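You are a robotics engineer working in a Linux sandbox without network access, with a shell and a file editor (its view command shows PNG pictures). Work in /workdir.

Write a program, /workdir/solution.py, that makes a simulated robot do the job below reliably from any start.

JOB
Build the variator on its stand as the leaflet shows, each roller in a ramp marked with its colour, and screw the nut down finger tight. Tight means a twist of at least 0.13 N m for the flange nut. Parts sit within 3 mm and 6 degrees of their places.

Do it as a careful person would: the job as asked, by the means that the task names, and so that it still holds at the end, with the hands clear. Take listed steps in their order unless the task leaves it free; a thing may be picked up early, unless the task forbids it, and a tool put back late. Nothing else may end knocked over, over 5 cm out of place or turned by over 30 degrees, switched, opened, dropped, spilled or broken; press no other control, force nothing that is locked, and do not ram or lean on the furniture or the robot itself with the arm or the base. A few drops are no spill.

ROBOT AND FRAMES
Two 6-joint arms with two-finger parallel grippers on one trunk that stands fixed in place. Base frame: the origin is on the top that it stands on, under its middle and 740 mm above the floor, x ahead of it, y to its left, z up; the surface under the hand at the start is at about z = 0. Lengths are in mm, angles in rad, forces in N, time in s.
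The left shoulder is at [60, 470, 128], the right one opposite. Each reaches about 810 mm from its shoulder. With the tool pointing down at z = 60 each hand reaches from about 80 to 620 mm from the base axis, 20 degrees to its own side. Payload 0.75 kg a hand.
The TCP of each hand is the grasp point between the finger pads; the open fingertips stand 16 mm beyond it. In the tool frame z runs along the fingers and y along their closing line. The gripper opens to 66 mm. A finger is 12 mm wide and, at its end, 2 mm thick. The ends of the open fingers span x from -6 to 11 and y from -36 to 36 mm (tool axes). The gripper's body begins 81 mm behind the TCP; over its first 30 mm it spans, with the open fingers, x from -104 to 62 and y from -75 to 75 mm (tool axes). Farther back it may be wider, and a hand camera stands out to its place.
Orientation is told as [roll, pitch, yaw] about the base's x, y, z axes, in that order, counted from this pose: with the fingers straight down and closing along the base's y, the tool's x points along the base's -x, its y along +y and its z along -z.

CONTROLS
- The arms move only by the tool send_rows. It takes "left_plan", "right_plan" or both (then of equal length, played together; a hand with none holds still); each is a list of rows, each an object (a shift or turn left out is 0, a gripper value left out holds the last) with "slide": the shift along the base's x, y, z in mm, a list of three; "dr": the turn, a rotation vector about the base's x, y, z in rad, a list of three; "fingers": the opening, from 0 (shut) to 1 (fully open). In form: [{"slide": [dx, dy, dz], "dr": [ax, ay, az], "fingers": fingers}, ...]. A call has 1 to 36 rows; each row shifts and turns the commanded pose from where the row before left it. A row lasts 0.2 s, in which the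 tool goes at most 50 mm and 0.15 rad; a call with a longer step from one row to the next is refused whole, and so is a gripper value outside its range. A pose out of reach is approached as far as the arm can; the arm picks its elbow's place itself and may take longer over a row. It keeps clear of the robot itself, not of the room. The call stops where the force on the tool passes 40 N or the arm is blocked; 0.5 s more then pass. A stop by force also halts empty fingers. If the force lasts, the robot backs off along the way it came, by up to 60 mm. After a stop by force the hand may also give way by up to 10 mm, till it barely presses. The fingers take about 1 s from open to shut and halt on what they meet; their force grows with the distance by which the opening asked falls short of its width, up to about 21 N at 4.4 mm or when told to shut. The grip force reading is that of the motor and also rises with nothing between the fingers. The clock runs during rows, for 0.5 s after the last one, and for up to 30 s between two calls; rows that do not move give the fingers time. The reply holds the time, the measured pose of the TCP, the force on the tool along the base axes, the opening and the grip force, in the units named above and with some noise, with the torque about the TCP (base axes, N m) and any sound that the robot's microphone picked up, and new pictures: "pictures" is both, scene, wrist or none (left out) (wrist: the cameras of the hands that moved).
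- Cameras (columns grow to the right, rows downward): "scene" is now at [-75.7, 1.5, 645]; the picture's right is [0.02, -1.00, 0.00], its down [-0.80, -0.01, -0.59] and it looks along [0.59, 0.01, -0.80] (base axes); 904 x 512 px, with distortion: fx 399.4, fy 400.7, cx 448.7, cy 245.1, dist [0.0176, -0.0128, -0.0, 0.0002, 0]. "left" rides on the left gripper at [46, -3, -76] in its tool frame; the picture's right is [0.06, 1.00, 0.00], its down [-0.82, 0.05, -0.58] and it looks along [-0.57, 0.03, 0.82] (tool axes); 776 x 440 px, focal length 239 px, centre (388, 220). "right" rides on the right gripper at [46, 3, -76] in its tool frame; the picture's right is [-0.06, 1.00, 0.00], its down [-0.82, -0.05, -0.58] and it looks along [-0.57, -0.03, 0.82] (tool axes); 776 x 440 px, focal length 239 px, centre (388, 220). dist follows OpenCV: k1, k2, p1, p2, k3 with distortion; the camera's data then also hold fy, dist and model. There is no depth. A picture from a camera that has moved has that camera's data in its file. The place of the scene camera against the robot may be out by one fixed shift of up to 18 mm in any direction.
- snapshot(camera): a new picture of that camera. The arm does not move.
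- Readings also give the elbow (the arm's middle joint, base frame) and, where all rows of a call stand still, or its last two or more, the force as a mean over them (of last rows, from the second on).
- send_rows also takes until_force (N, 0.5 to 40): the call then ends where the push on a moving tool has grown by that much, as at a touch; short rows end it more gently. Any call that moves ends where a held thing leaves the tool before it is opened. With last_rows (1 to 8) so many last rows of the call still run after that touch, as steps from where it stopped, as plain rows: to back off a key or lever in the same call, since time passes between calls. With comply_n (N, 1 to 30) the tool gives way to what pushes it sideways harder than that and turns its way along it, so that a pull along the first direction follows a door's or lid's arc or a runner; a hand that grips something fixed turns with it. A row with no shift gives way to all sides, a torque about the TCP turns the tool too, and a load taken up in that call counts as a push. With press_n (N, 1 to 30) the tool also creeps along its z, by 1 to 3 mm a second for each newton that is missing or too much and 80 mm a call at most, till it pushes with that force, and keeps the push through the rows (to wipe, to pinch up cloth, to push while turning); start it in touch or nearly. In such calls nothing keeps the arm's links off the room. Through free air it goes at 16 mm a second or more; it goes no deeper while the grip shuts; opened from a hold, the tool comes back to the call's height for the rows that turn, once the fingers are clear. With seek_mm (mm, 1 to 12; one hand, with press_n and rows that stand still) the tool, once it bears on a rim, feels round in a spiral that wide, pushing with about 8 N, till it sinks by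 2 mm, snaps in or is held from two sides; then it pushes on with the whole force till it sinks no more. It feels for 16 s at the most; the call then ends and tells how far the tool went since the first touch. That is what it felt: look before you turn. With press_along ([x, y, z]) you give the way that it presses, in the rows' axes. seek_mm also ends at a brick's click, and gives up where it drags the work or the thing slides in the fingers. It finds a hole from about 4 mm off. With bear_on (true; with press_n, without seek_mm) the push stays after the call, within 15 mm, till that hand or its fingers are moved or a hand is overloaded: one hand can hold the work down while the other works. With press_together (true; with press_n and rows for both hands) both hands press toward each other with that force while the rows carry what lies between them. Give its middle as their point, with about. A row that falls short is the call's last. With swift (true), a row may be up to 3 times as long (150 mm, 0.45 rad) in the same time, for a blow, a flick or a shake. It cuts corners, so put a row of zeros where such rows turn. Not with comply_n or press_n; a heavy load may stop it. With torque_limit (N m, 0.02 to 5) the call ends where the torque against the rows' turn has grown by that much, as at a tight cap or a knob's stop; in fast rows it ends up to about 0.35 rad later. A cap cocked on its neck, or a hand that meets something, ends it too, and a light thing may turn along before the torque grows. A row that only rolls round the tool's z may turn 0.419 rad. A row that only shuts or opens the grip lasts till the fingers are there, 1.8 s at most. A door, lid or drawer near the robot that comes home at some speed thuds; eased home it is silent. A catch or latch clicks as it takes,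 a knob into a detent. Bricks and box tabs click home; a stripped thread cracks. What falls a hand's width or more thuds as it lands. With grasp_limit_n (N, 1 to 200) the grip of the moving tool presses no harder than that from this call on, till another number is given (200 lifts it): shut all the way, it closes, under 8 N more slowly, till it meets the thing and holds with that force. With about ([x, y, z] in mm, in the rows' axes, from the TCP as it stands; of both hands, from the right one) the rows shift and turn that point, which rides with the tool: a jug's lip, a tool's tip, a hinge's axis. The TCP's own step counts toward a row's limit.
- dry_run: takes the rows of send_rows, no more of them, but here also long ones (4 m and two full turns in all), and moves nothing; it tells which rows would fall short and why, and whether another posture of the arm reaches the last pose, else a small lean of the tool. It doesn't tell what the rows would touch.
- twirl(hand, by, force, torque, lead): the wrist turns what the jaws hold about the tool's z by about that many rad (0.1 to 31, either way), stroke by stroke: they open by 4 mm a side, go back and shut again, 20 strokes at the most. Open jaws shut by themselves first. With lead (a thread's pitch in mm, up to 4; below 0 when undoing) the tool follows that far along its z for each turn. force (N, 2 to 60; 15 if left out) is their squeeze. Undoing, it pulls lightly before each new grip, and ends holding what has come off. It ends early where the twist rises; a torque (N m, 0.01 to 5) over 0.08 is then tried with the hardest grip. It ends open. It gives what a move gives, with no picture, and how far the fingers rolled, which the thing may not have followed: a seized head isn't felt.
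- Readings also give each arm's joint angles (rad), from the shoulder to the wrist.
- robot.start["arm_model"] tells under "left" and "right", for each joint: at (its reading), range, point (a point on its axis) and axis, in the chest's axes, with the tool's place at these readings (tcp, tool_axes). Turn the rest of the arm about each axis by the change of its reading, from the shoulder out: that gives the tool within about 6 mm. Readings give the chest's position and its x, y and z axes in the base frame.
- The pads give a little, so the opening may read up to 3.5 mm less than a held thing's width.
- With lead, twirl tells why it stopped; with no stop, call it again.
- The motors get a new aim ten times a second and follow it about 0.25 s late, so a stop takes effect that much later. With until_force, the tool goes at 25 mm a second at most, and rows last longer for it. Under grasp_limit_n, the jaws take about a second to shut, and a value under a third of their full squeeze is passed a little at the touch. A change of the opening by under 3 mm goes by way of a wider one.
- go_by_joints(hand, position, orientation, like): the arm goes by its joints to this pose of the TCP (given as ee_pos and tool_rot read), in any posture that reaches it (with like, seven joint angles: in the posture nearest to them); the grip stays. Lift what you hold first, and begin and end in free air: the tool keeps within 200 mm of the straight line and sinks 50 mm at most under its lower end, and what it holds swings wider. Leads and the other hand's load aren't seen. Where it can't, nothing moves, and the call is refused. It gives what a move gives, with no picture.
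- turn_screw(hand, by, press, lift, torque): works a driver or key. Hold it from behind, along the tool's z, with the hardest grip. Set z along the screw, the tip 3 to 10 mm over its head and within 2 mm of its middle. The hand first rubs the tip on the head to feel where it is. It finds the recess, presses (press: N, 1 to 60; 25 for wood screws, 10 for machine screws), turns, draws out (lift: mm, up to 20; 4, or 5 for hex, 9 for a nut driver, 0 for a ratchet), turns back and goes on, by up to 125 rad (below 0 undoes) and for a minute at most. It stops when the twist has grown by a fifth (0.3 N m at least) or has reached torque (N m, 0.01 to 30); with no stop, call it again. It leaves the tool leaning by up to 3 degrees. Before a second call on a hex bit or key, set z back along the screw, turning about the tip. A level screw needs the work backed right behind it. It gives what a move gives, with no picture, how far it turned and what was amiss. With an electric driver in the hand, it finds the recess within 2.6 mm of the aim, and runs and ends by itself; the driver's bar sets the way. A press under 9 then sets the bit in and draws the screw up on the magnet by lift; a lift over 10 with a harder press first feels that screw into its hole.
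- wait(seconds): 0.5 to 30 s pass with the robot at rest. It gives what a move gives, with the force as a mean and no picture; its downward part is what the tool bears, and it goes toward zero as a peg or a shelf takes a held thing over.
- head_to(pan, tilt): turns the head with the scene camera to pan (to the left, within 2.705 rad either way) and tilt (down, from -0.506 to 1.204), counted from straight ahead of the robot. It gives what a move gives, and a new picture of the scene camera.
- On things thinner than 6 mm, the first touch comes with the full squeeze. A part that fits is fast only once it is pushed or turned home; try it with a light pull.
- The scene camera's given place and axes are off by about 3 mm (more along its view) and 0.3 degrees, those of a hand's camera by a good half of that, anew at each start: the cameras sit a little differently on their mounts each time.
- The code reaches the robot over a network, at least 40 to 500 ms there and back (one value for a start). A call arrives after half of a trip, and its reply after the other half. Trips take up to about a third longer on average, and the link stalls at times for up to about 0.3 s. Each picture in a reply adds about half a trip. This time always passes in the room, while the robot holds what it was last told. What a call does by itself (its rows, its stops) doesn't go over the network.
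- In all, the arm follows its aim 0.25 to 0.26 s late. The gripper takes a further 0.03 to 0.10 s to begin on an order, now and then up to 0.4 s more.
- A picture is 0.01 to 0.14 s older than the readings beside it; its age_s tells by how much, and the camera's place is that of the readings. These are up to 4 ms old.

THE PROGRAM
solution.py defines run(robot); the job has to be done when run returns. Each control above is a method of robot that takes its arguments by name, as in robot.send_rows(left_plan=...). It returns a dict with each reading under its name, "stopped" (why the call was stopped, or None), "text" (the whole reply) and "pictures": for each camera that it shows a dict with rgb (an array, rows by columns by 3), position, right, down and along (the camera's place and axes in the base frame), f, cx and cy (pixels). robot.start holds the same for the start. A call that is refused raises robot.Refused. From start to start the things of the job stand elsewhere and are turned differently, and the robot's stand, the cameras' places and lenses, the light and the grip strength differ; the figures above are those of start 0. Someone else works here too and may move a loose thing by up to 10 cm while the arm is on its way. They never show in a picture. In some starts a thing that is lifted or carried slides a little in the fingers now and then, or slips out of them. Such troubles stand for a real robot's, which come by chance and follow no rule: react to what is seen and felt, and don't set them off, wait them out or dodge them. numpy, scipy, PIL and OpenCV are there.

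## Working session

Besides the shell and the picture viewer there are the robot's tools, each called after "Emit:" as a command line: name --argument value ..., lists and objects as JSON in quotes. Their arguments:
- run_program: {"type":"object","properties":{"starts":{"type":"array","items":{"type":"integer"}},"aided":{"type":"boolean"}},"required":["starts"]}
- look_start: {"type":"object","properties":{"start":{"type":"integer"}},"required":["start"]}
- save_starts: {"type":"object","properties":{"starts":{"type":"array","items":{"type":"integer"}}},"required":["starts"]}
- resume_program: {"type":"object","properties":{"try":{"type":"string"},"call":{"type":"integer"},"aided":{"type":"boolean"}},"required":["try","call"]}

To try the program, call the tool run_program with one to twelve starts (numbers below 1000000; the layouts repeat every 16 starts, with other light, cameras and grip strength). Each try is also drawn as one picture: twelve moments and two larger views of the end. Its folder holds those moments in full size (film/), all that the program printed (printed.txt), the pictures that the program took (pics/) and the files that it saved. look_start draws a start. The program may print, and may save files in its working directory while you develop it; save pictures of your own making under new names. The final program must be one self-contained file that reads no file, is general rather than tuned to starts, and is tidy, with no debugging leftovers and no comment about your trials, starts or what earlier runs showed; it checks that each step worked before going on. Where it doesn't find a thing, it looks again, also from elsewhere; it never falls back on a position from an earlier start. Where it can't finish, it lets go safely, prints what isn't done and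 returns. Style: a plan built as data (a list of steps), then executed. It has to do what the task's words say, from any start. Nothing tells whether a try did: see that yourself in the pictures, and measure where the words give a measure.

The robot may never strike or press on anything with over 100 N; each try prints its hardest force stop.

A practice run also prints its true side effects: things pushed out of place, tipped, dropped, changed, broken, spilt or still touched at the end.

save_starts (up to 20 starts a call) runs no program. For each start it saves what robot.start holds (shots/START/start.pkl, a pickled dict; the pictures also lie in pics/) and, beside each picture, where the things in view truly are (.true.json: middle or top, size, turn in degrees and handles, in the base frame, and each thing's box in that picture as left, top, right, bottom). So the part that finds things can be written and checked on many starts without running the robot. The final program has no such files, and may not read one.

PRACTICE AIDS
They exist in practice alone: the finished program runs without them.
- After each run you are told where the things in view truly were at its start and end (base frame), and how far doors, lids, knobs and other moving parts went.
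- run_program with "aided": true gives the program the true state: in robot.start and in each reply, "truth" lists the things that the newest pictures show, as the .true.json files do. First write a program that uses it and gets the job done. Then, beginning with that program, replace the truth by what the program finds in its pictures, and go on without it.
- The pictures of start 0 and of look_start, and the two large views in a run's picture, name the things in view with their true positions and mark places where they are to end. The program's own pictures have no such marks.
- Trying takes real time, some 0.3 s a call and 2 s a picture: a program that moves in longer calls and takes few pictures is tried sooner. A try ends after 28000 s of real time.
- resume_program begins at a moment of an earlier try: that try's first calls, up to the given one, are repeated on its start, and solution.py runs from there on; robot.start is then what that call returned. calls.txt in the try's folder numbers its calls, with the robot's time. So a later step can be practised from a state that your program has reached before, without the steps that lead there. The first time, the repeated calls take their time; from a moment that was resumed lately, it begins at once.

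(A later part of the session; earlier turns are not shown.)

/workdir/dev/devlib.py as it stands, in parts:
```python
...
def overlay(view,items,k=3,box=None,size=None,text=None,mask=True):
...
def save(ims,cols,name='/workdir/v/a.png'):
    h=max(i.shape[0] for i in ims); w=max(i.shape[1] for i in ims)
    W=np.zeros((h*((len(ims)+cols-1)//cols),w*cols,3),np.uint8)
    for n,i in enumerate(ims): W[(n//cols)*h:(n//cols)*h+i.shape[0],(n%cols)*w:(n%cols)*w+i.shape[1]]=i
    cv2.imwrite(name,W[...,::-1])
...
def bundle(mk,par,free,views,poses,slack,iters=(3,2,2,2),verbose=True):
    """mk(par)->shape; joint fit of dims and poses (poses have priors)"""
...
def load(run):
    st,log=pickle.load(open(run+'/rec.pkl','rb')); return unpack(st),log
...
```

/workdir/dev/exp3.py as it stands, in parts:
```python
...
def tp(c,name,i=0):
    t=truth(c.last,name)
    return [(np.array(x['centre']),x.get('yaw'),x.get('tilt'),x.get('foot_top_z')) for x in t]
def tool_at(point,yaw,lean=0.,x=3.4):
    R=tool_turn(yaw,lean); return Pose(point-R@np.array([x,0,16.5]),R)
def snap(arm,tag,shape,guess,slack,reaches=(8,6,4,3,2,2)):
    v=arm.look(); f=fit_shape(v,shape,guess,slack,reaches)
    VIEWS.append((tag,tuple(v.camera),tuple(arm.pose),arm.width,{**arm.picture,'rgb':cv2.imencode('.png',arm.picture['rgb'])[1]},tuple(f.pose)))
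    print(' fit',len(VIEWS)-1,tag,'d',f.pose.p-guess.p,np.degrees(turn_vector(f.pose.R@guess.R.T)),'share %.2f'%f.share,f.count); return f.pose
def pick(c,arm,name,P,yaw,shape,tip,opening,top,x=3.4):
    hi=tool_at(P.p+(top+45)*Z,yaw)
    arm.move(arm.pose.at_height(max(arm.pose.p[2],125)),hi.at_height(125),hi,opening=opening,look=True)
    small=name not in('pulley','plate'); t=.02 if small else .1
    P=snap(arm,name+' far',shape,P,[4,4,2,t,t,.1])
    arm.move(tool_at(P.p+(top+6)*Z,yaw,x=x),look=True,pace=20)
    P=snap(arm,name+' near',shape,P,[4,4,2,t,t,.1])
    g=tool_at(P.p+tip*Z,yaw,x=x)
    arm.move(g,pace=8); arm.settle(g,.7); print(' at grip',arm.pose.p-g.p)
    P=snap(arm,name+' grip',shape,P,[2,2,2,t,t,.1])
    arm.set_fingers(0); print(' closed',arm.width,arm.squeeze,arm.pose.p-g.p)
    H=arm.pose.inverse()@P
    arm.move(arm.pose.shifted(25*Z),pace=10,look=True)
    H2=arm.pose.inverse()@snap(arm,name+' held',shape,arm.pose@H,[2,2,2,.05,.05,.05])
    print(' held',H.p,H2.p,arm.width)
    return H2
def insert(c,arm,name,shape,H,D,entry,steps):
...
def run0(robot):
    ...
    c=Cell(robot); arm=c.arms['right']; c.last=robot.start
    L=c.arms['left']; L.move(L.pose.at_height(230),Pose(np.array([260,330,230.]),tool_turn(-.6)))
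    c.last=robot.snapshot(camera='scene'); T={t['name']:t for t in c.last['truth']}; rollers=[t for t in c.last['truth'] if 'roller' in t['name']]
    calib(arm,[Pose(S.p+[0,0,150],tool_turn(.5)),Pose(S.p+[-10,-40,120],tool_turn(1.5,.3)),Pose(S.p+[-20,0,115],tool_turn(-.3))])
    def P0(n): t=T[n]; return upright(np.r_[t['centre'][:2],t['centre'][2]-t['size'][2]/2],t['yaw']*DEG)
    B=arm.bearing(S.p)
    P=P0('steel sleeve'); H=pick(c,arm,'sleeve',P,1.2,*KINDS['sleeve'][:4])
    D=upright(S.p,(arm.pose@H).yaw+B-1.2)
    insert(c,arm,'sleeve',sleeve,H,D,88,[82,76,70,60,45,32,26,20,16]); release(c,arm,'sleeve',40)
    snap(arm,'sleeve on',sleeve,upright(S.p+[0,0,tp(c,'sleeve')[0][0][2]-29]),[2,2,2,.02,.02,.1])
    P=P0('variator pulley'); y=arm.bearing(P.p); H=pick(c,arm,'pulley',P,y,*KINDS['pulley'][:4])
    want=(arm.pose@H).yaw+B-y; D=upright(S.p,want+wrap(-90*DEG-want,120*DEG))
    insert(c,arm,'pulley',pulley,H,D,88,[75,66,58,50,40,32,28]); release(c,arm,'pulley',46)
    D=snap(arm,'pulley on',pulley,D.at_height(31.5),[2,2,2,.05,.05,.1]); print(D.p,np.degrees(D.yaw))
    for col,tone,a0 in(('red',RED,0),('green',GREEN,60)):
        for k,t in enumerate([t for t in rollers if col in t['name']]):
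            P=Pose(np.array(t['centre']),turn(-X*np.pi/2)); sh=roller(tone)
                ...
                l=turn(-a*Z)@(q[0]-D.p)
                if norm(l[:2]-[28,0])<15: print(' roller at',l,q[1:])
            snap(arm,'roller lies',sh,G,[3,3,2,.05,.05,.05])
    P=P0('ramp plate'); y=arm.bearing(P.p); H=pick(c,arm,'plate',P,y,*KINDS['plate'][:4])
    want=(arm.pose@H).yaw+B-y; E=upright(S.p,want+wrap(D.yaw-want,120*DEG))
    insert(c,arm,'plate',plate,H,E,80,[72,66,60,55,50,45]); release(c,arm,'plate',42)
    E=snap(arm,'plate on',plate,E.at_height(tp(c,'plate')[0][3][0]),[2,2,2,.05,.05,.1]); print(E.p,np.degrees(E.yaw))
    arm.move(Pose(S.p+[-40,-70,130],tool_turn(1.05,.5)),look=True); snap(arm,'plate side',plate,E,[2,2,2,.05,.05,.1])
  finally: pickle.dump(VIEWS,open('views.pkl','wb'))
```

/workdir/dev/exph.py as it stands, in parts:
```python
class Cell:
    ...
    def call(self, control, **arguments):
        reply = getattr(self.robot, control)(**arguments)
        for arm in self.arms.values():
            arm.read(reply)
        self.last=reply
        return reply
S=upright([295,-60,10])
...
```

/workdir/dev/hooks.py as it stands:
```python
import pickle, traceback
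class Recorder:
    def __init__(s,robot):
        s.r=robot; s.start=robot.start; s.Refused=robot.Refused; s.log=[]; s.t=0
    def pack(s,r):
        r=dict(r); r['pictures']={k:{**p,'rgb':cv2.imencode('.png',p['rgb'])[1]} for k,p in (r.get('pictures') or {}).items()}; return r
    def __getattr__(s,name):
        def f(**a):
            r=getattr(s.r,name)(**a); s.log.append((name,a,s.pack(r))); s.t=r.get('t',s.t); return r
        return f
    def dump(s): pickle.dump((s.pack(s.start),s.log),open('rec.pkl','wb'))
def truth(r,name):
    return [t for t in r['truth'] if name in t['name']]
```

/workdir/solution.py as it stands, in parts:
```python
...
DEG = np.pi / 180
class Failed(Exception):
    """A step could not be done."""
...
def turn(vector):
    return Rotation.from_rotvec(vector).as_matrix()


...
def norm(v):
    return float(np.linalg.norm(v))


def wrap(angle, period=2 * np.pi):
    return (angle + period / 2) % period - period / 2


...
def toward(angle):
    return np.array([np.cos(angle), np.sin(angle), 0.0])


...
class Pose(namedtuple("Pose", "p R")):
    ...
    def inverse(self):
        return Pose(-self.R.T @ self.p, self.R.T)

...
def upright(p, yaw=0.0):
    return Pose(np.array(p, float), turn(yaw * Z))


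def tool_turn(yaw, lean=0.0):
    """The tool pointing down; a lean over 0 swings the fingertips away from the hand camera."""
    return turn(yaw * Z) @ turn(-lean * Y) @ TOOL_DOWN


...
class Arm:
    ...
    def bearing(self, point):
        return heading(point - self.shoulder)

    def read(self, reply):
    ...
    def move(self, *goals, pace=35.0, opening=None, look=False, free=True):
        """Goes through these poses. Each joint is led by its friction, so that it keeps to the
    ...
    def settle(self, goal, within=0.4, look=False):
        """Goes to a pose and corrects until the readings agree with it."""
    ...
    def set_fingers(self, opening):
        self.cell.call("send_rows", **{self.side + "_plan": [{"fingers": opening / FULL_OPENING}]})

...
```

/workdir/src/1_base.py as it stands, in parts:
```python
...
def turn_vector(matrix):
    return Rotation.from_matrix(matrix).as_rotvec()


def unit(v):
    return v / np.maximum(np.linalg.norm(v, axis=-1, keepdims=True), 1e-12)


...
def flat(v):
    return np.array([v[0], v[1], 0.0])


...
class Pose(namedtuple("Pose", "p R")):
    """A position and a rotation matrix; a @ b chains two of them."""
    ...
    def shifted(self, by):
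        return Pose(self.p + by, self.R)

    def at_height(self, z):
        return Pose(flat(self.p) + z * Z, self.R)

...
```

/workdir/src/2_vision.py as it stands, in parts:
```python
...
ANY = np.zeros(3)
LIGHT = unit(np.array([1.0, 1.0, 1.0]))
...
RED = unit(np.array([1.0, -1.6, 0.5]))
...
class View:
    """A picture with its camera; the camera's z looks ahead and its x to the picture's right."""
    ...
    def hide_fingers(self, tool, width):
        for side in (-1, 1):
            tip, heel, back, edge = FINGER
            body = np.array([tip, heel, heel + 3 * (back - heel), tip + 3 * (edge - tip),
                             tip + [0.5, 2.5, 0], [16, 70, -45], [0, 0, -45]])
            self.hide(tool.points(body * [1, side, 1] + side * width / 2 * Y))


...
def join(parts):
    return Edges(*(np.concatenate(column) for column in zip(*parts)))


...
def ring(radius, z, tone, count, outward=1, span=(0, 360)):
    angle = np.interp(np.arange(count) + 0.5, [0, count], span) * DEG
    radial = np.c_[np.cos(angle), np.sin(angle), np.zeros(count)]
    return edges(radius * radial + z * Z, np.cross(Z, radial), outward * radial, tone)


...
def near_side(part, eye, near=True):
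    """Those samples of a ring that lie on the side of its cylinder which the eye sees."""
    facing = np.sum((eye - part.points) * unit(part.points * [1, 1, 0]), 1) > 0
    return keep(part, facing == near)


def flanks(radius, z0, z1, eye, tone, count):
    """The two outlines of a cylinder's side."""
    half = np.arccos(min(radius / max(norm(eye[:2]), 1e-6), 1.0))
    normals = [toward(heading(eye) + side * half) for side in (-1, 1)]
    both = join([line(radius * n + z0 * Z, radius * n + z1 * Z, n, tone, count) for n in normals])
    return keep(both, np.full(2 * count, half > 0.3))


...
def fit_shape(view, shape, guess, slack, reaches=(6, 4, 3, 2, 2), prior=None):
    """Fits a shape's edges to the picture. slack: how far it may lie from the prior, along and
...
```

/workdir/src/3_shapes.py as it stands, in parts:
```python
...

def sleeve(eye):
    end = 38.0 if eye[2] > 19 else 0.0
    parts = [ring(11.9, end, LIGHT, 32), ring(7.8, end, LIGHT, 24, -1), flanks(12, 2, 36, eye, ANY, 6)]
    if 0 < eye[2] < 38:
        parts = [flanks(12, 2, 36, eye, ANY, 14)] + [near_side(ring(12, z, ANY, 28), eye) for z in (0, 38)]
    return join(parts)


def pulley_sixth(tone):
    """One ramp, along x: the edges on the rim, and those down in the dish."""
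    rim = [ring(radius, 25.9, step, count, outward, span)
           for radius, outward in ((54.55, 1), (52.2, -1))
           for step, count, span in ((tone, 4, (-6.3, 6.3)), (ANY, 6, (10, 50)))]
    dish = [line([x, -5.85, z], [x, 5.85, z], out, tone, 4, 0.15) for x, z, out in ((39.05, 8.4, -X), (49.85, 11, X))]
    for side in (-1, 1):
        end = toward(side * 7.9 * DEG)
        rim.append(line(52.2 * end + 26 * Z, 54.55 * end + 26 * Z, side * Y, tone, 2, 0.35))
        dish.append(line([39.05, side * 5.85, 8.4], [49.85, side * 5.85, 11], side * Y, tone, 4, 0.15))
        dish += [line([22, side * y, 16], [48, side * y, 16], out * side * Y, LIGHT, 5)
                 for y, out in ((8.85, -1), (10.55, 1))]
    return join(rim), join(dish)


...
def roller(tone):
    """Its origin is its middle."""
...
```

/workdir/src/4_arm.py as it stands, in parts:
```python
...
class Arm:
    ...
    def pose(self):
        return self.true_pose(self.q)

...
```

```bash
cd /workdir && cat > dev/vw.py <<'E'
import sys; sys.path.insert(0,'dev')
from devlib import *
def loadviews(run):
    out=[]
    for tag,cam,tool,w,pic,fit in pickle.load(open(run+'/views.pkl','rb')):
        v=View({**pic,'rgb':cv2.imdecode(pic['rgb'],1)},Pose(*cam)); v.hide_fingers(Pose(*tool),w); v.tool=Pose(*tool); v.tag=tag; v.fit=Pose(*fit); v.width=w; out.append(v)
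    return out
def shape_of(tag):
    if 'pulley' in tag: return pulley
    if 'roller' in tag: return roller(RED)
    for k in ('sleeve','plate','nut'):
        if k in tag: return globals()[k]
    return bare_stand
if __name__=='__main__':
    V=loadviews(glob.glob('runs/'+sys.argv[1]+'*')[0]); ids=[int(a) for a in sys.argv[4:]]
    save([overlay(V[i],[(shape_of(V[i].tag),V[i].fit)],size=int(sys.argv[2]),text=f'{i} {V[i].tag}') for i in ids],int(sys.argv[3]))
E
python dev/vw.py 012 380 4 0 1 2 3 5 8 12 14
```

```text
(no output)
```

View /workdir/v/a.png

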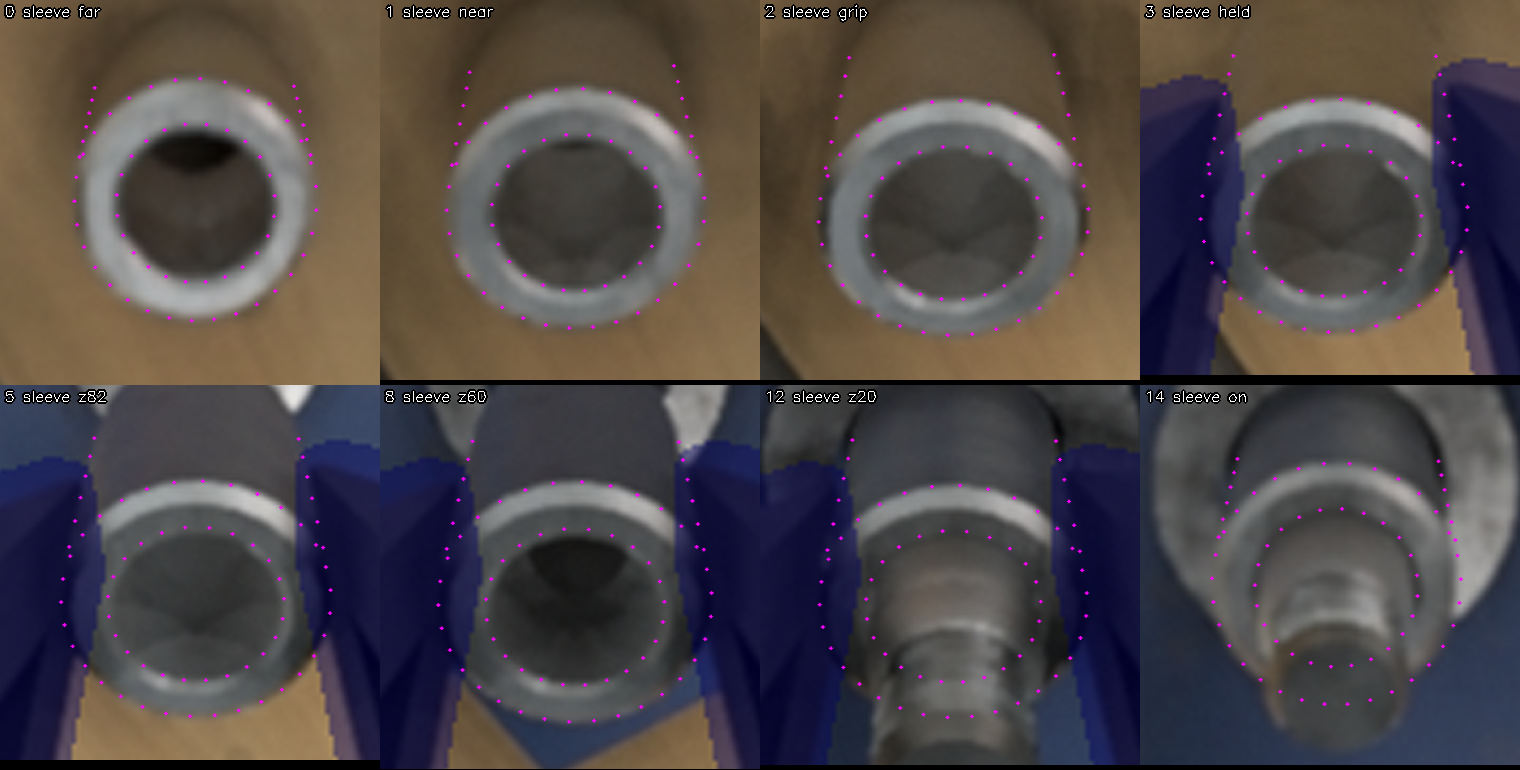

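```bash
cd /workdir && cat > dev/p4.py <<'E'
from vw import *
V=loadviews('runs/012_start4')
def mk(d):
    def shape(eye):
        ch=ring(12,d['h1'],LIGHT,32)
        return join([near_side(ch,eye),near_side(ring(d['r2'],38,ANY,32),eye,False),near_side(ring(d['r3'],38,ANY,24),eye),ring(d['rb'],d['hb'],LIGHT,24,-1),flanks(12,2,33,eye,ANY,8)])
    return shape
ids=[0,1,2,3,4,5,6,7,8]
Q=[V[i].fit for i in ids]; Q=[q.at_height(10) for q in Q[:3]]+[q.shifted(2.8*Z) for q in Q[3:]]
V=[V[i] for i in ids]
Q=[Pose(q.p+unit(v.camera.p-q.p)*0+flat(unit(v.camera.p-q.p-38*Z))*2.8,q.R) for q,v in zip(Q,V)]
par,poses=bundle(mk,dict(h1=36.5,r2=10.8,r3=10.5,rb=7.7,hb=37.7),['h1','r2','r3','rb','hb'],V,Q,[2,2,.1,.01,.01,.01],(4,3,3,2,2,2))
for p,q in zip(poses,Q): print(p.p,np.degrees(turn_vector(p.R@q.R.T)))
print([ (fit_shape(v,mk(par),p,[3,3,3,.02,.02,.02]).pose.p-p.p).round(1).tolist() for v,p in zip(V,poses)])
save([overlay(v,[(mk(par),p)],size=380,mask=False) for v,p in list(zip(V,poses))[:8]],4)
E
python dev/p4.py
```

```text
{'h1': 36.92, 'r2': 10.66, 'r3': 10.58, 'rb': 7.34, 'hb': 36.77} share [0.68 0.94]
[ 429.36 -119.74   10.  ] [-0.04  0.02  0.  ]
[ 429.27 -120.1    10.  ] [-0.05 -0.02  0.  ]
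[ 429.03 -120.32    9.99] [-0.08 -0.1   0.  ]
[ 429.42 -119.8    28.9 ] [ 0.03  0.01 -0.  ]
[295.27 -59.35 105.76] [0.05 0.02 0.  ]
[294.46 -60.44  84.38] [0.03 0.04 0.  ]
[294.66 -60.65  78.53] [0.02 0.04 0.  ]
[294.59 -60.75  73.03] [ 0.02 -0.02  0.  ]
[294.67 -60.57  62.96] [-0.02  0.08  0.  ]
[[0.1, 0.0, -0.1], [0.1, 0.2, -0.5], [0.2, 0.6, -0.8], [-0.0, 0.1, 0.0], [0.0, 0.1, 0.1], [0.0, 0.1, 0.0], [0.0, 0.1, -0.0], [0.1, 0.1, -0.0], [0.1, 0.2, -0.4]]
```

View /workdir/v/a.png

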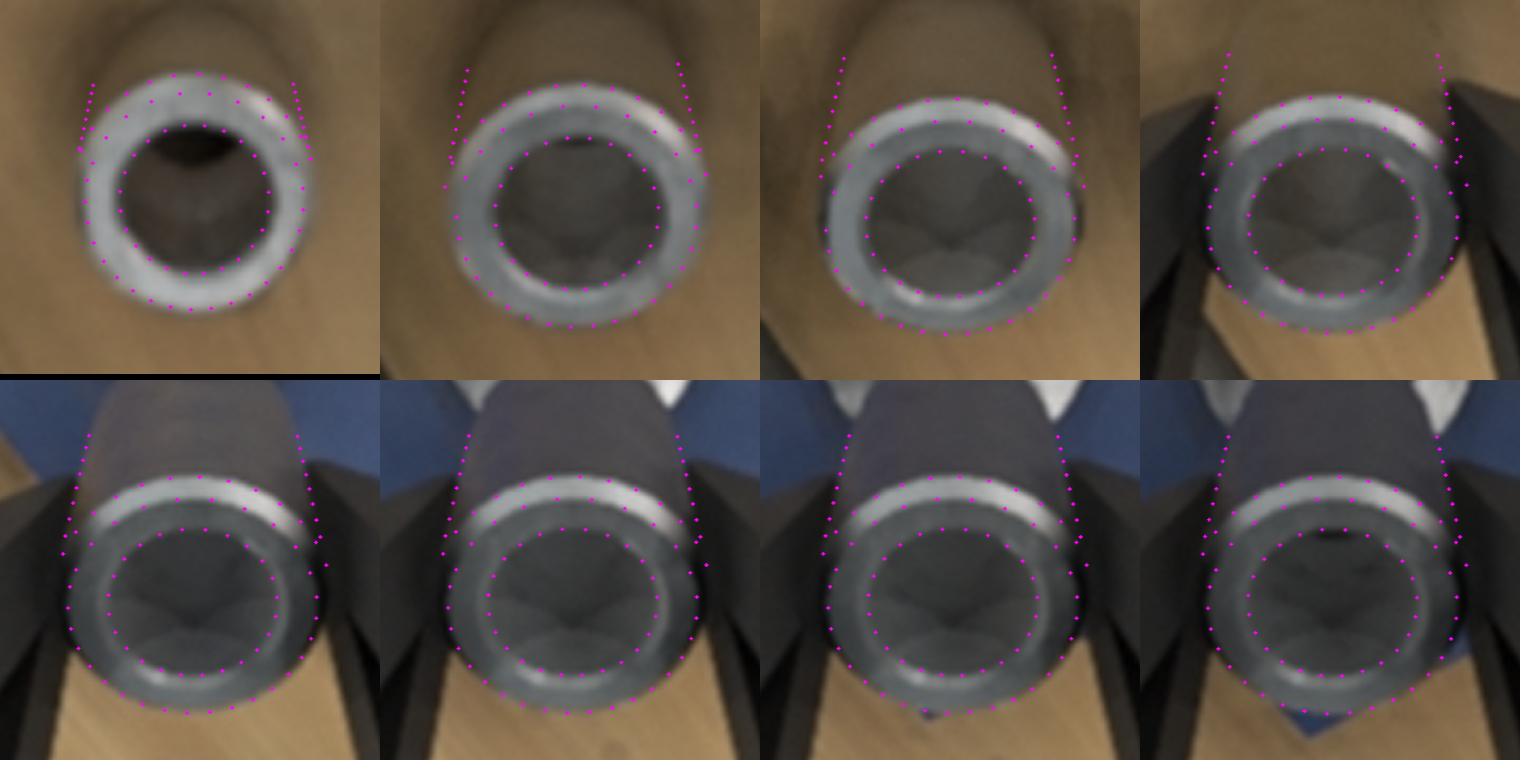

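```bash
cd /workdir && python - <<'E'
s=open('src/3_shapes.py').read()
a=s.index('def sleeve(eye):'); b=s.index('def pulley_sixth')
s=s[:a]+'''def sleeve(eye):
    top = ring(10.6, 38, ANY, 32)
    return join([near_side(ring(12, 36.9, LIGHT, 32), eye), top, ring(7.35, 36.8, LIGHT, 24, -1),
                 flanks(12, 2, 33, eye, ANY, 6)])


'''+s[b:]
open('src/3_shapes.py','w').write(s)
s=open('dev/exp3.py').read()
s=s.replace('''    small=name not in''','''    for _ in range(3):
        if 'roller' in name: break
        t=truth(c.last,name)
        if not t: t=truth(c.robot.snapshot(camera='scene'),name)
        t=t[0]; P2=upright(np.r_[t['centre'][:2],t['centre'][2]-t['size'][2]/2],t['yaw']*DEG)
        if norm(P2.p-P.p)<4: break
        print(' moved',P2.p); P=P2; arm.move(tool_at(P.p+(top+45)*Z,yaw),look=True)
    small=name not in''')
s=s.replace("    H=arm.pose.inverse()@P\n","    if arm.width<5: raise Failed('empty')\n    H=arm.pose.inverse()@P\n")
s=s.replace("[82,76,70,60,45,32,26,20,16]","[76,45,28,22]")
open('dev/exp3.py','w').write(s)
E
cat src/*.py dev/hooks.py dev/exph.py dev/exp3.py > solution.py
```

```text
(no output)
```

Emit:
run_program --starts '[4]' --aided true

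```text
start 4: the program ran to its end; ended at 349 s after 182 calls; force stops 0; side effects: none; picture: runs/013_start4/film.png
truly, at the start (base frame, mm): steel sleeve middle [430.0, -119.0, 29.0], turned -103.0 degrees; variator pulley middle [166.0, -74.0, 15.0], turned -97.0 degrees; red roller middle [301.0, -195.0, 19.0], turned 0.0 degrees; green roller middle [246.0, -195.0, 19.0], turned 0.0 degrees; red roller middle [246.0, -257.0, 19.0], turned 0.0 degrees; green roller middle [301.0, -257.0, 19.0], turned 0.0 degrees; red roller middle [301.0, -319.0, 19.0], turned 0.0 degrees; green roller middle [246.0, -319.0, 19.0], turned 0.0 degrees; ramp plate middle [408.0, -344.0, 21.0], turned 124.0 degrees; flange nut middle [258.0, 107.0, 16.0], turned -50.0 degrees; brown shorts middle [365.0, 567.0, 38.0], its own corners (two of the hem, then the upper outer ends) [[376.0, 612.0, 5.0], [246.0, 603.0, 5.0], [247.0, 498.0, 10.0], [395.0, 473.0, 6.0]], the middle of its top edge [290.0, 546.0, 5.0], 18% lying open; small yellow tub middle [345.0, 560.0, 43.0], turned -90.0 degrees
truly, at the end (base frame, mm): variator pulley middle [296.0, -60.0, 49.0], turned -90.0 degrees; ramp plate middle [295.0, -60.0, 65.0], turned 150.0 degrees; flange nut middle [258.0, 107.0, 16.0], turned -50.0 degrees; variator stand middle [295.0, -60.0, 49.0], turned -90.0 degrees; variator parts board middle [340.0, -60.0, 7.0], turned -90.0 degrees; small yellow tub middle [345.0, 560.0, 43.0], turned -90.0 degrees; brown shorts middle [365.0, 567.0, 38.0], its own corners (two of the hem, then the upper outer ends) [[376.0, 612.0, 5.0], [246.0, 603.0, 5.0], [247.0, 498.0, 10.0], [395.0, 473.0, 6.0]], the middle of its top edge [290.0, 546.0, 5.0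], 18% lying open; variator leaflet middle [609.0, -136.0, 133.0], turned -90.0 degrees
```

```bash
cd /workdir; cat runs/013_start4/out.txt | sed 's/array//g' | cut -c1-190 | grep -v "fit .* z[0-9]" | tail -n +6 | head -150
```

```text
 moved [ 378. -169.   10.]
 moved [ 370. -177.   10.]
 fit 0 sleeve far d [-0.91 -1.43  0.37] [ 0.17  0.03 -0.  ] share 0.73 81
 fit 1 sleeve near d [-0.11  0.36 -0.7 ] [-0.1  -0.04 -0.  ] share 0.73 82
 at grip [-0.12 -0.05  0.64]
 fit 2 sleeve grip d [-0.17 -0.12 -0.17] [ 0.23 -0.06 -0.  ] share 0.80 81
 closed 23.0 33.1 [-0.03 -0.05  0.75]
 fit 3 sleeve held d [ 0.02  0.31 -0.06] [0.36 0.03 0.  ] share 0.84 58
 held [ 3.62  0.14 39.41] [ 3.32  0.24 39.47] 23.0
 fit 4 sleeve over d [ 0.26 -0.13 -0.11] [-0.23 -0.33 -0.  ] share 0.93 58
 hover [-0.23 -0.14 80.63] [(([295., -59., 110.]), -121.0, 0, [91.0, 129.0])]
 down 76 [-0.68 -0.58 76.33] [ 0.1   0.05 -0.15] [-3.4, -6.0, -5.2] [(([295., -60.,  96.]), -121.0, 1, [76.0, 115.0])] None
 down 45 [-0.19 -0.52 45.47] [ 0.11  0.08 -0.06] [3.4, 6.3, 0.2] [(([295., -60.,  65.]), -121.0, 1, [46.0, 84.0])] None
 down 28 [-0.69 -0.9  28.8 ] [ 0.22  0.04 -0.09] [-1.8, -1.7, -3.5] [(([295., -60.,  48.]), -121.0, 0, [29.0, 68.0])] None
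 down 22 [-0.96 -1.01 25.71] [ 0.37 -0.05 -0.07] [-2.0, -3.5, -0.8] [(([295., -60.,  45.]), -121.0, 0, [26.0, 65.0])] None
 opened [296.05 -58.05  65.5 ]
 after [(([295., -60.,  45.]), -121.0, 0, [26.0, 65.0])] [(([295., -60.,  49.]), -90.0, 0, [10.0, 89.0])]
 fit 9 sleeve on d [-0.8  -0.7  -0.15] [ 0.41  0.12 -0.01] share 0.50 82
 fit 10 pulley far d [-0.02 -0.7  -0.22] [ 1.44 -3.24 -0.32] share 0.83 369
 fit 11 pulley near d [-0.17 -0.05  0.28] [-0.05 -0.15 -0.05] share 0.78 323
 at grip [0.19 0.48 0.04]
 fit 12 pulley grip d [-0.06 -0.21 -0.04] [-1.52  0.09 -0.23] share 0.77 312
 closed 31.8 33.5 [-0.01  0.67  0.04]
 fit 13 pulley held d [ 0.51  0.23 -0.45] [0.66 1.29 1.18] share 0.76 273
 held [ 4.27 -0.26 35.08] [ 3.92 -0.69 35.54] 31.5
 fit 14 pulley over d [-0.02  0.06 -0.01] [0.11 0.11 0.  ] share 0.80 271
 hover [ 0.12  0.08 81.68] [(([295., -59., 106.]), -90.0, 0, [92.0, 121.0])]
 down 75 [ 0.17 -0.05 75.91] [-0.04 -0.12  0.07] [1.4, 3.2, -2.5] [(([296., -59.,  91.]), -90.0, 0, [77.0, 105.0])] None
 down 66 [ 0.39 -0.03 67.4 ] [ 0.26 -0.05  0.12] [-1.0, -1.5, -3.5] [(([296., -59.,  82.]), -90.0, 0, [68.0, 96.0])] None
 down 58 [-0.08 -0.56 59.22] [ 0.1  -0.01  0.04] [-3.6, -5.7, -6.0] [(([295., -60.,  74.]), -90.0, 0, [60.0, 88.0])] None
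 down 50 [ 0.43 -0.   50.64] [ 0.09 -0.12  0.08] [5.0, 7.8, -0.1] [(([296., -59.,  65.]), -90.0, 0, [51.0, 80.0])] None
 down 40 [-0.31 -0.15 40.24] [0.11 0.   0.13] [-2.6, -3.6, -4.9] [(([295., -59.,  55.]), -90.0, 0, [41.0, 69.0])] None
 down 32 [-0.46 -0.95 33.86] [0.   0.03 0.15] [-2.6, -4.0, -5.3] [(([295., -60.,  49.]), -90.0, 0, [34.0, 63.0])] None
 down 28 [-0.06 -0.34 33.77] [ 0.15 -0.17  0.05] [-1.3, -0.6, 1.7] [(([295., -60.,  49.]), -90.0, 0, [34.0, 63.0])] None
 opened [296.75 -54.87  69.5 ]
 after [(([296., -60.,  49.]), -90.0, 0, [35.0, 63.0])] [(([295., -60.,  49.]), -90.0, 0, [10.0, 89.0])]
 fit 22 pulley on d [ 0.29 -0.38  2.14] [ 0.15 -0.03  0.25] share 0.81 355
[295.29 -60.38  33.64] -89.7462694750408
 fit 23 red roller far d [-0.88 -0.25 -0.04] [ 0.02 -0.   -0.06] share 0.86 42
 fit 24 red roller near d [-0.64  0.3  -0.1 ] [-0.01  0.   -0.18] share 0.88 42
 at grip [-0.83  0.47 -1.  ]
 fit 25 red roller grip d [0.1  0.3  0.05] [-0.02  0.    0.02] share 0.77 44
 closed 12.7 32.9 [-0.32 -0.5  -0.98]
 fit 26 red roller held d [-0.16 -0.8  -0.16] [ 0.07 -0.    0.17] share 0.65 20
 held [ 2.96  0.88 17.96] [ 3.11  0.08 18.12] 12.7
 fit 27 pulley w roller d [-0.27  0.02  0.29] [-0.2   0.04 -0.05] share 0.48 166
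 in [ 0.72 -0.76  0.7 ]
 fit 28 roller in d [ 0.13 -0.02 -0.04] [ 0.   -0.    0.05] share 0.00 20
 roller at [27.63  1.58 16.36] (-89.0, 90, [40.0, 60.0])
 fit 29 roller lies d [0.81 1.22 0.34] [-0.    0.12  0.37] share 0.64 42
 fit 30 red roller far d [-1.26  0.14 -0.14] [-0.02  0.   -0.54] share 0.89 44
 fit 31 red roller near d [-0.22 -0.33 -0.02] [0.   0.   0.58] share 0.88 42
 at grip [-0.19 -0.08 -0.89]
 fit 32 red roller grip d [-0.21  0.34 -0.14] [ 0.01 -0.   -0.3 ] share 0.77 44
 closed 13.0 32.8 [-0.18 -0.17 -0.6 ]
 fit 33 red roller held d [ 0.19 -0.63 -0.09] [ 0.05 -0.    0.25] share 0.61 23
 held [ 3.49  0.58 18.53] [ 3.31 -0.05 18.63] 13.0
 fit 34 pulley w roller d [-0.41  0.34  0.08] [-0.34  0.02  0.73] share 0.75 270
 in [ 0.18 -0.21  2.42]
 fit 35 roller in d [0.06 0.05 0.03] [-0.   -0.    0.01] share 0.00 21
 roller at [28.59 -0.03 16.36] (30.0, 90, [39.0, 61.0])
 fit 36 roller lies d [-0.49 -0.95 -0.08] [0.07 0.04 0.13] share 0.29 42
 fit 37 red roller far d [-1.26  0.04 -0.05] [0.02 0.   0.22] share 0.86 44
 fit 38 red roller near d [-0.62  0.71 -0.08] [-0.03 -0.    0.46] share 0.76 42
 at grip [-0.24 -0.23 -0.64]
 fit 39 red roller grip d [-0.11 -0.38 -0.22] [ 0.03  0.   -0.18] share 0.86 44
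 closed 12.8 33.0 [ 0.06 -0.03 -0.24]
 fit 40 red roller held d [ 0.27  0.37 -0.05] [ 0.02  0.   -0.26] share 0.68 22
 held [ 3.6  -0.35 18.98] [ 3.34  0.01 19.03] 12.8
 fit 41 pulley w roller d [-0.02  0.62  0.07] [-0.2  -0.05  0.67] share 0.57 169
 in [0.56 1.19 2.11]
 fit 42 roller in d [0.19 0.03 0.04] [-0.01  0.   -0.03] share 0.14 22
 roller at [27.86 -1.8  16.36] (-30.0, 90, [41.0, 60.0])
 fit 43 roller lies d [1.52 0.87 0.22] [-0.26  0.15  0.  ] share 0.71 42
 fit 44 green roller far d [-0.69 -0.02  0.3 ] [0.02 0.   0.15] share 0.84 44
 fit 45 green roller near d [-0.94  0.14  0.15] [0.   0.   0.09] share 0.95 42
 at grip [ 0.11 -0.09  0.74]
 fit 46 green roller grip d [-0.14 -0.16 -0.11] [-0.02 -0.    0.41] share 0.84 44
 closed 12.9 33.2 [0.31 0.03 0.95]
 fit 47 green roller held d [0.07 0.16 0.19] [-0.03 -0.   -0.  ] share 0.96 23
 held [ 3.85 -0.23 20.05] [ 3.78 -0.07 19.86] 12.9
 fit 48 pulley w roller d [-0.1   1.03  0.21] [-0.13  0.09 -0.1 ] share 0.75 274
 in [-0.18 -0.33  1.68]
 fit 49 roller in d [0.01 0.01 0.  ] [-0.  0. -0.] share 0.00 23
 roller at [28.21  0.43 16.36] (-31.0, 90, [38.0, 62.0])
 fit 50 roller lies d [-1.56  0.52 -0.24] [ 0.09 -0.05 -0.36] share 0.21 42
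 fit 51 green roller far d [-1.25  0.05 -0.02] [-0.03  0.   -0.4 ] share 0.93 44
 fit 52 green roller near d [-0.48  0.14  0.2 ] [-0.01 -0.    0.63] share 0.95 42
 at grip [0.25 0.19 0.14]
 fit 53 green roller grip d [-0.08  0.12 -0.07] [-0.02 -0.   -0.02] share 0.84 44
 closed 12.7 33.2 [0.64 0.4  0.16]
 fit 54 green roller held d [0.06 0.33 0.12] [ 0.17  0.01 -0.67] share 0.91 22
 held [ 4.19 -0.32 19.21] [ 4.12  0.01 19.09] 12.7
 fit 55 pulley w roller d [ 0.22 -0.08  0.43] [-0.16 -0.05 -1.18] share 0.66 268
 in [0.24 2.55 5.66]
 fit 56 roller in d [-1.21 -0.15  0.  ] [ 0.   -0.05 -0.33] share 0.13 23
 roller at [28.38 -0.83 16.36] (-93.0, 89, [40.0, 60.0])
 fit 57 roller lies d [ 0.62 -1.4  -0.22] [-0.    0.05  0.02] share 0.14 42
 fit 58 green roller far d [-1.38  0.16  0.08] [-0.    0.   -0.03] share 0.95 44
 fit 59 green roller near d [-0.54  0.05  0.13] [-0.01  0.    0.13] share 0.95 42
 at grip [0.02 0.8  0.6 ]
 fit 60 green roller grip d [-0.08  0.27 -0.15] [ 0.02  0.   -0.25] share 0.91 44
 closed 13.2 32.6 [0.22 0.41 0.6 ]
 fit 61 green roller held d [0.33 0.09 0.01] [-0.14  0.    0.42] share 0.96 23
 held [ 3.68 -0.13 19.76] [ 3.35 -0.04 19.75] 13.2
 fit 62 pulley w roller d [ 0.04 -0.08  0.25] [-0.33 -0.06 -0.75] share 0.56 179
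 in [-1.   -0.23  2.83]
 fit 63 roller in d [ 0.03 -0.03  0.01] [0.   0.   0.02] share 0.00 24
 roller at [26.98  0.03 16.36] (-151.0, 90, [41.0, 60.0])
 fit 64 roller lies d [0.71 0.27 0.18] [ 0.03  0.02 -0.05] share 0.24 42
 fit 65 plate far d [-1.03 -0.04 -1.34] [-0.52 -0.33 -0.04] share 0.74 157
 fit 66 plate near d [-0.21  0.17 -0.03] [0.03 0.29 0.02] share 0.75 146
 at grip [ 0.58  1.96 -0.29]
 fit 67 plate grip d [-0.2   0.25  0.07] [-0.27 -0.05 -0.09] share 0.74 144
 closed 26.7 33.1 [1.07 0.73 0.12]
 fit 68 plate held d [ 0.23  0.13 -0.13] [ 0.3   0.14 -0.13] share 0.79 135
 held [ 4.93 -0.07 30.12] [ 4.66 -0.03 30.25] 26.7
 fit 69 plate over d [-0.07  0.   -0.08] [ 0.   -0.19 -0.06] share 0.80 135
 hover [ 0.39 -0.72 71.9 ] [(([296., -60.,  94.]), 150.0, 0, [82.0, 106.0])]
 down 72 [-0.26  0.03 71.9 ] [-0.08  0.09  0.09] [1.8, 3.6, -1.7] [(([295., -60.,  84.]), 150.0, 1, [72.0, 96.0])] None
 down 66 [-0.07  0.66 66.21] [0.01 0.01 0.01] [6.2, 9.8, 1.4] [(([295., -59.,  78.]), 150.0, 1, [66.0, 90.0])] None
 down 60 [ 0.12  0.62 60.61] [0.01 0.18 0.03] [4.2, 5.7, 2.4] [(([295., -59.,  73.]), 150.0, 1, [61.0, 85.0])] None
 down 55 [-0.08 -0.15 55.52] [ 0.1   0.1  -0.05] [-0.4, -1.6, -3.0] [(([295., -60.,  68.]), 150.0, 1, [55.0, 80.0])] None
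 down 50 [-0.31  0.14 52.72] [ 0.1   0.11 -0.04] [1.6, 1.0, 2.3] [(([295., -60.,  65.]), 150.0, 1, [53.0, 77.0])] None
 down 45 [-0.17  0.3  52.64] [ 0.38 -0.18 -0.02] [3.0, 3.6, 9.7] [(([295., -60.,  65.]), 150.0, 1, [53.0, 77.0])] None
 opened [293.55 -52.26  83.04]
 after [(([295., -60.,  65.]), 150.0, 0, [53.0, 76.0])] [(([295., -60.,  49.]), -90.0, 0, [10.0, 89.0])]
 fit 76 plate on d [ 0.51  0.35 -0.39] [ 0.42 -1.15  0.13] share 0.71 150
[295.51 -59.65  52.61] 150.388304511355
 fit 77 plate side d [-0.17  0.09  0.03] [-0.54  1.27  0.25] share 0.68 169
```

```bash
cd /workdir
cat > dev/t.py <<'E'
from vw import *
V=loadviews('runs/013_start4')
D=upright([295.3,-60.3,33.7],-90*DEG)
ims=[overlay(V[i],[(lambda e:ring(57,20,ANY,3),D),(lambda e:ring(57,20,ANY,7),D)],size=620,mask=False,text=V[i].tag) for i in (22,55,56,64,76,77)]
save(ims,3)
E
python dev/t.py
```

```text
(no output)
```

View /workdir/v/a.png

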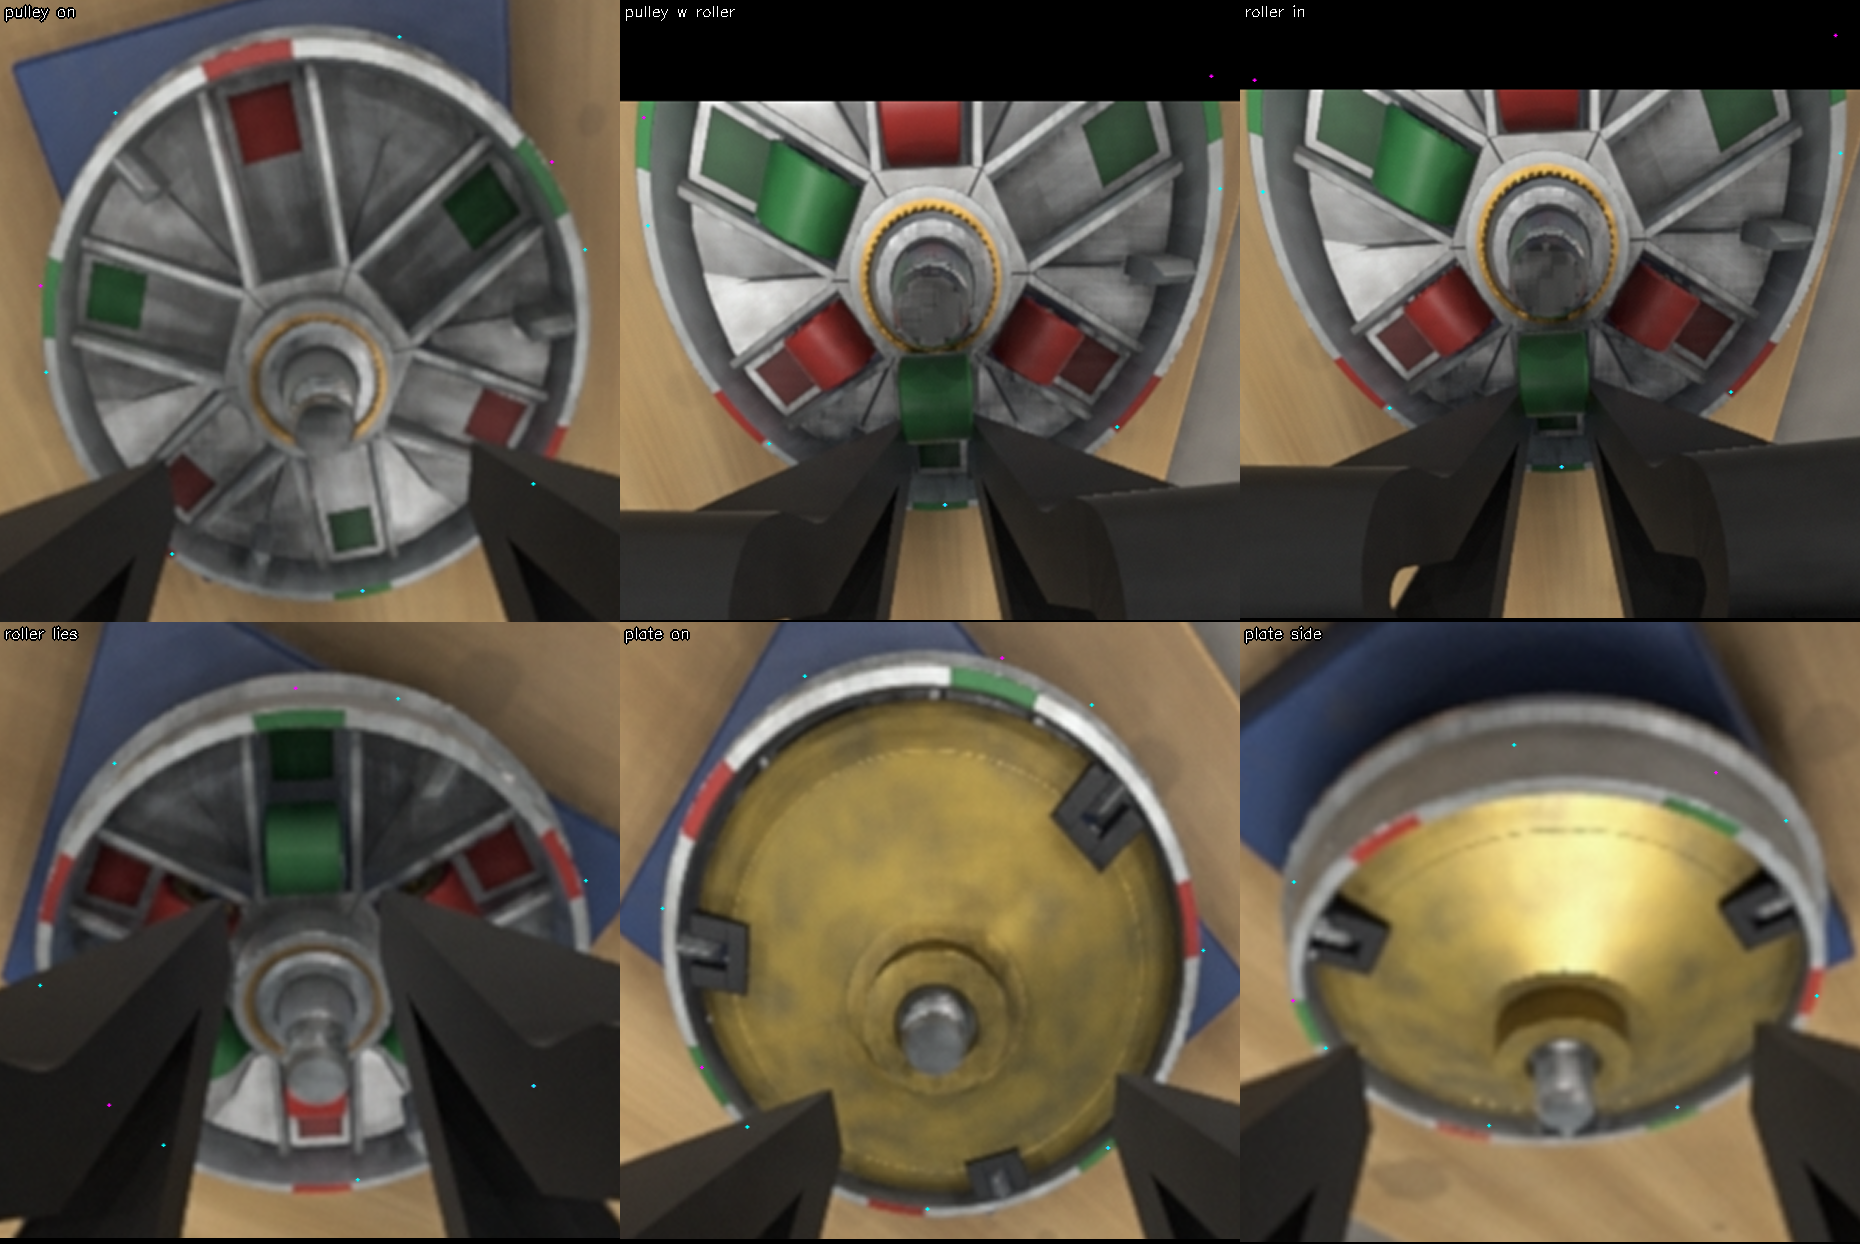

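```bash
cd /workdir && cat > dev/hooks.py <<'E'
import pickle, traceback, glob, os, sys
np.set_printoptions(precision=2,suppress=True,linewidth=200)
REPLAY=None
class Recorder:
    def __init__(s,robot):
        s.r=robot; s.Refused=getattr(robot,'Refused',KeyError); s.log=[]; s.t=0; s.old=[]
        if REPLAY:
            st,log=pickle.load(open(glob.glob('/workdir/runs/'+REPLAY[0]+'*')[0]+'/rec.pkl','rb')); s.start=s.unpack(st); s.old=log[:REPLAY[1]]
        else: s.start=robot.start
    def pack(s,r):
        r=dict(r); r['pictures']={k:{**p,'rgb':cv2.imencode('.png',p['rgb'])[1]} for k,p in (r.get('pictures') or {}).items()}; return r
    def unpack(s,r):
        r=dict(r); r['pictures']={k:{**p,'rgb':cv2.imdecode(p['rgb'],1)} for k,p in r['pictures'].items()}; return r
    def __getattr__(s,name):
        def f(**a):
            n=len(s.log)
            if n<len(s.old):
                assert s.old[n][0]==name,(n,name,s.old[n][0]); s.log.append(s.old[n]); r=s.unpack(s.old[n][2])
                if n+1==len(s.old): print('---- live')
            else: r=getattr(s.r,name)(**a); s.log.append((name,a,s.pack(r)))
            s.t=r.get('t',s.t); s.last=r; return r
        return f
    def dump(s): pickle.dump((s.pack(s.start),s.log),open('rec.pkl','wb'))
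def truth(r,name):
    return [t for t in r.get('truth',[]) if name in t['name']]
E
python - <<'E'
s=open('/workdir/dev/exp3.py').read()
s=s.replace("  finally: pickle","    more(c,arm,P0)\n  finally: pickle")
open('/workdir/dev/exp3.py','w').write(s)
E
cat > dev/exp4.py <<'E'
REPLAY=('013',182)
def more(c,arm,P0):
    P=P0('flange nut'); b=arm.bearing(P.p); y=b+wrap(P.yaw+90*DEG-b,60*DEG); print(b,y)
    def at(p,y,lean,x=3.4):
        R=turn(-lean*toward(b+np.pi/2))@tool_turn(y); return Pose(p-R@np.array([x,0,16.5]),R)
    lean=.3
    arm.move(arm.pose.at_height(140),at(P.p+100*Z,y,lean),at(P.p+50*Z,y,lean),opening=40,look=True)
    print(tp(c,'nut'))
    P=snap(arm,'nut far',nut,P,[4,4,2,.02,.02,.2])
    arm.move(at(P.p+20*Z,y,lean),look=True,pace=15); P=snap(arm,'nut near',nut,P,[4,4,2,.02,.02,.2])
    g=at(P.p+4.2*Z,y,lean); arm.move(g,pace=6); arm.settle(g,.7); P=snap(arm,'nut grip',nut,P,[4,4,2,.02,.02,.2])
    arm.set_fingers(0); print(arm.width); H=arm.pose.inverse()@P
    arm.move(arm.pose.shifted(25*Z),pace=10,look=True); H=arm.pose.inverse()@snap(arm,'nut held',nut,arm.pose@H,[2,2,2,.05,.05,.05])
    D=upright([150,-60,0],(arm.pose@H).yaw); g=D@H.inverse()
    arm.move(arm.pose.at_height(90),g.at_height(90),g.shifted(10*Z)); arm.move(g.shifted(-1*Z),pace=4,free=False); arm.set_fingers(36)
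    arm.move(arm.pose.shifted(30*Z),pace=10,free=False,look=True); print(tp(c,'nut'))
    P=snap(arm,'nut staged',nut,D,[4,4,2,.02,.02,.2]); y=1.2+wrap(P.yaw+90*DEG-1.2,60*DEG)
    H=pick(c,arm,'nut',P,y,nut,3.2,36,12,x=1.0)
    D=upright(S.p,(arm.pose@H).yaw)
    insert(c,arm,'nut',nut,H,D,88,[87,84,81])
    for k in range(8):
        r=c.call('twirl',hand='right',by=3.0,lead=1.75,force=15,torque=0.2)
        print(r['text'][:900] if k<2 else r['stopped'],[x for x in r if not x.startswith(('left','right'))] if k==0 else '')
        print(arm.pose.p,np.degrees(arm.pose.tilt),tp(c,'nut') )
        print(truth(c.robot.snapshot(camera='right'),'nut'))
        if k==1: break
E
cat src/*.py dev/hooks.py dev/exph.py dev/exp3.py dev/exp4.py > solution.py; tail -2 runs/013_start4/calls.txt
```

```text
181 345.6 s send_rows
182 348.4 s send_rows
```

Emit:
resume_program --try "013_start4" --call 182 --aided true

```text
start 4: the program ran to its end; ended at 558 s after 40 calls; force stops 0; side effects: none; picture: runs/014_start4/film.png
truly, at the start (base frame, mm): steel sleeve middle [430.0, -119.0, 29.0], turned -103.0 degrees; variator pulley middle [166.0, -74.0, 15.0], turned -97.0 degrees; red roller middle [301.0, -195.0, 19.0], turned 0.0 degrees; green roller middle [246.0, -195.0, 19.0], turned 0.0 degrees; red roller middle [246.0, -257.0, 19.0], turned 0.0 degrees; green roller middle [301.0, -257.0, 19.0], turned 0.0 degrees; red roller middle [301.0, -319.0, 19.0], turned 0.0 degrees; green roller middle [246.0, -319.0, 19.0], turned 0.0 degrees; ramp plate middle [408.0, -344.0, 21.0], turned 124.0 degrees; flange nut middle [258.0, 107.0, 16.0], turned -50.0 degrees; brown shorts middle [365.0, 567.0, 38.0], its own corners (two of the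 hem, then the upper outer ends) [[376.0, 612.0, 5.0], [246.0, 603.0, 5.0], [247.0, 498.0, 10.0], [395.0, 473.0, 6.0]], the middle of its top edge [290.0, 546.0, 5.0], 18% lying open; small yellow tub middle [345.0, 560.0, 43.0], turned -90.0 degrees
truly, at the end (base frame, mm): variator pulley middle [296.0, -60.0, 49.0], turned -91.0 degrees; ramp plate middle [296.0, -60.0, 65.0], turned 149.0 degrees; flange nut middle [295.0, -60.0, 89.0], turned 170.0 degrees; variator stand middle [295.0, -60.0, 49.0], turned -90.0 degrees; variator parts board middle [340.0, -60.0, 7.0], turned -90.0 degrees; variator leaflet middle [609.0, -136.0, 133.0], turned -90.0 degrees; small yellow tub middle [345.0, 560.0, 43.0], turned -90.0 degrees; brown shorts middle [365.0, 567.0, 38.0], its own corners (two of the hem, then the upper outer ends) [[376.0, 612.0, 5.0], [246.0, 603.0, 5.0], [247.0, 498.0, 10.0], [395.0, 473.0, 6.0]], the middle of its top edge [290.0, 546.0, 5.0], 18% lying open
```

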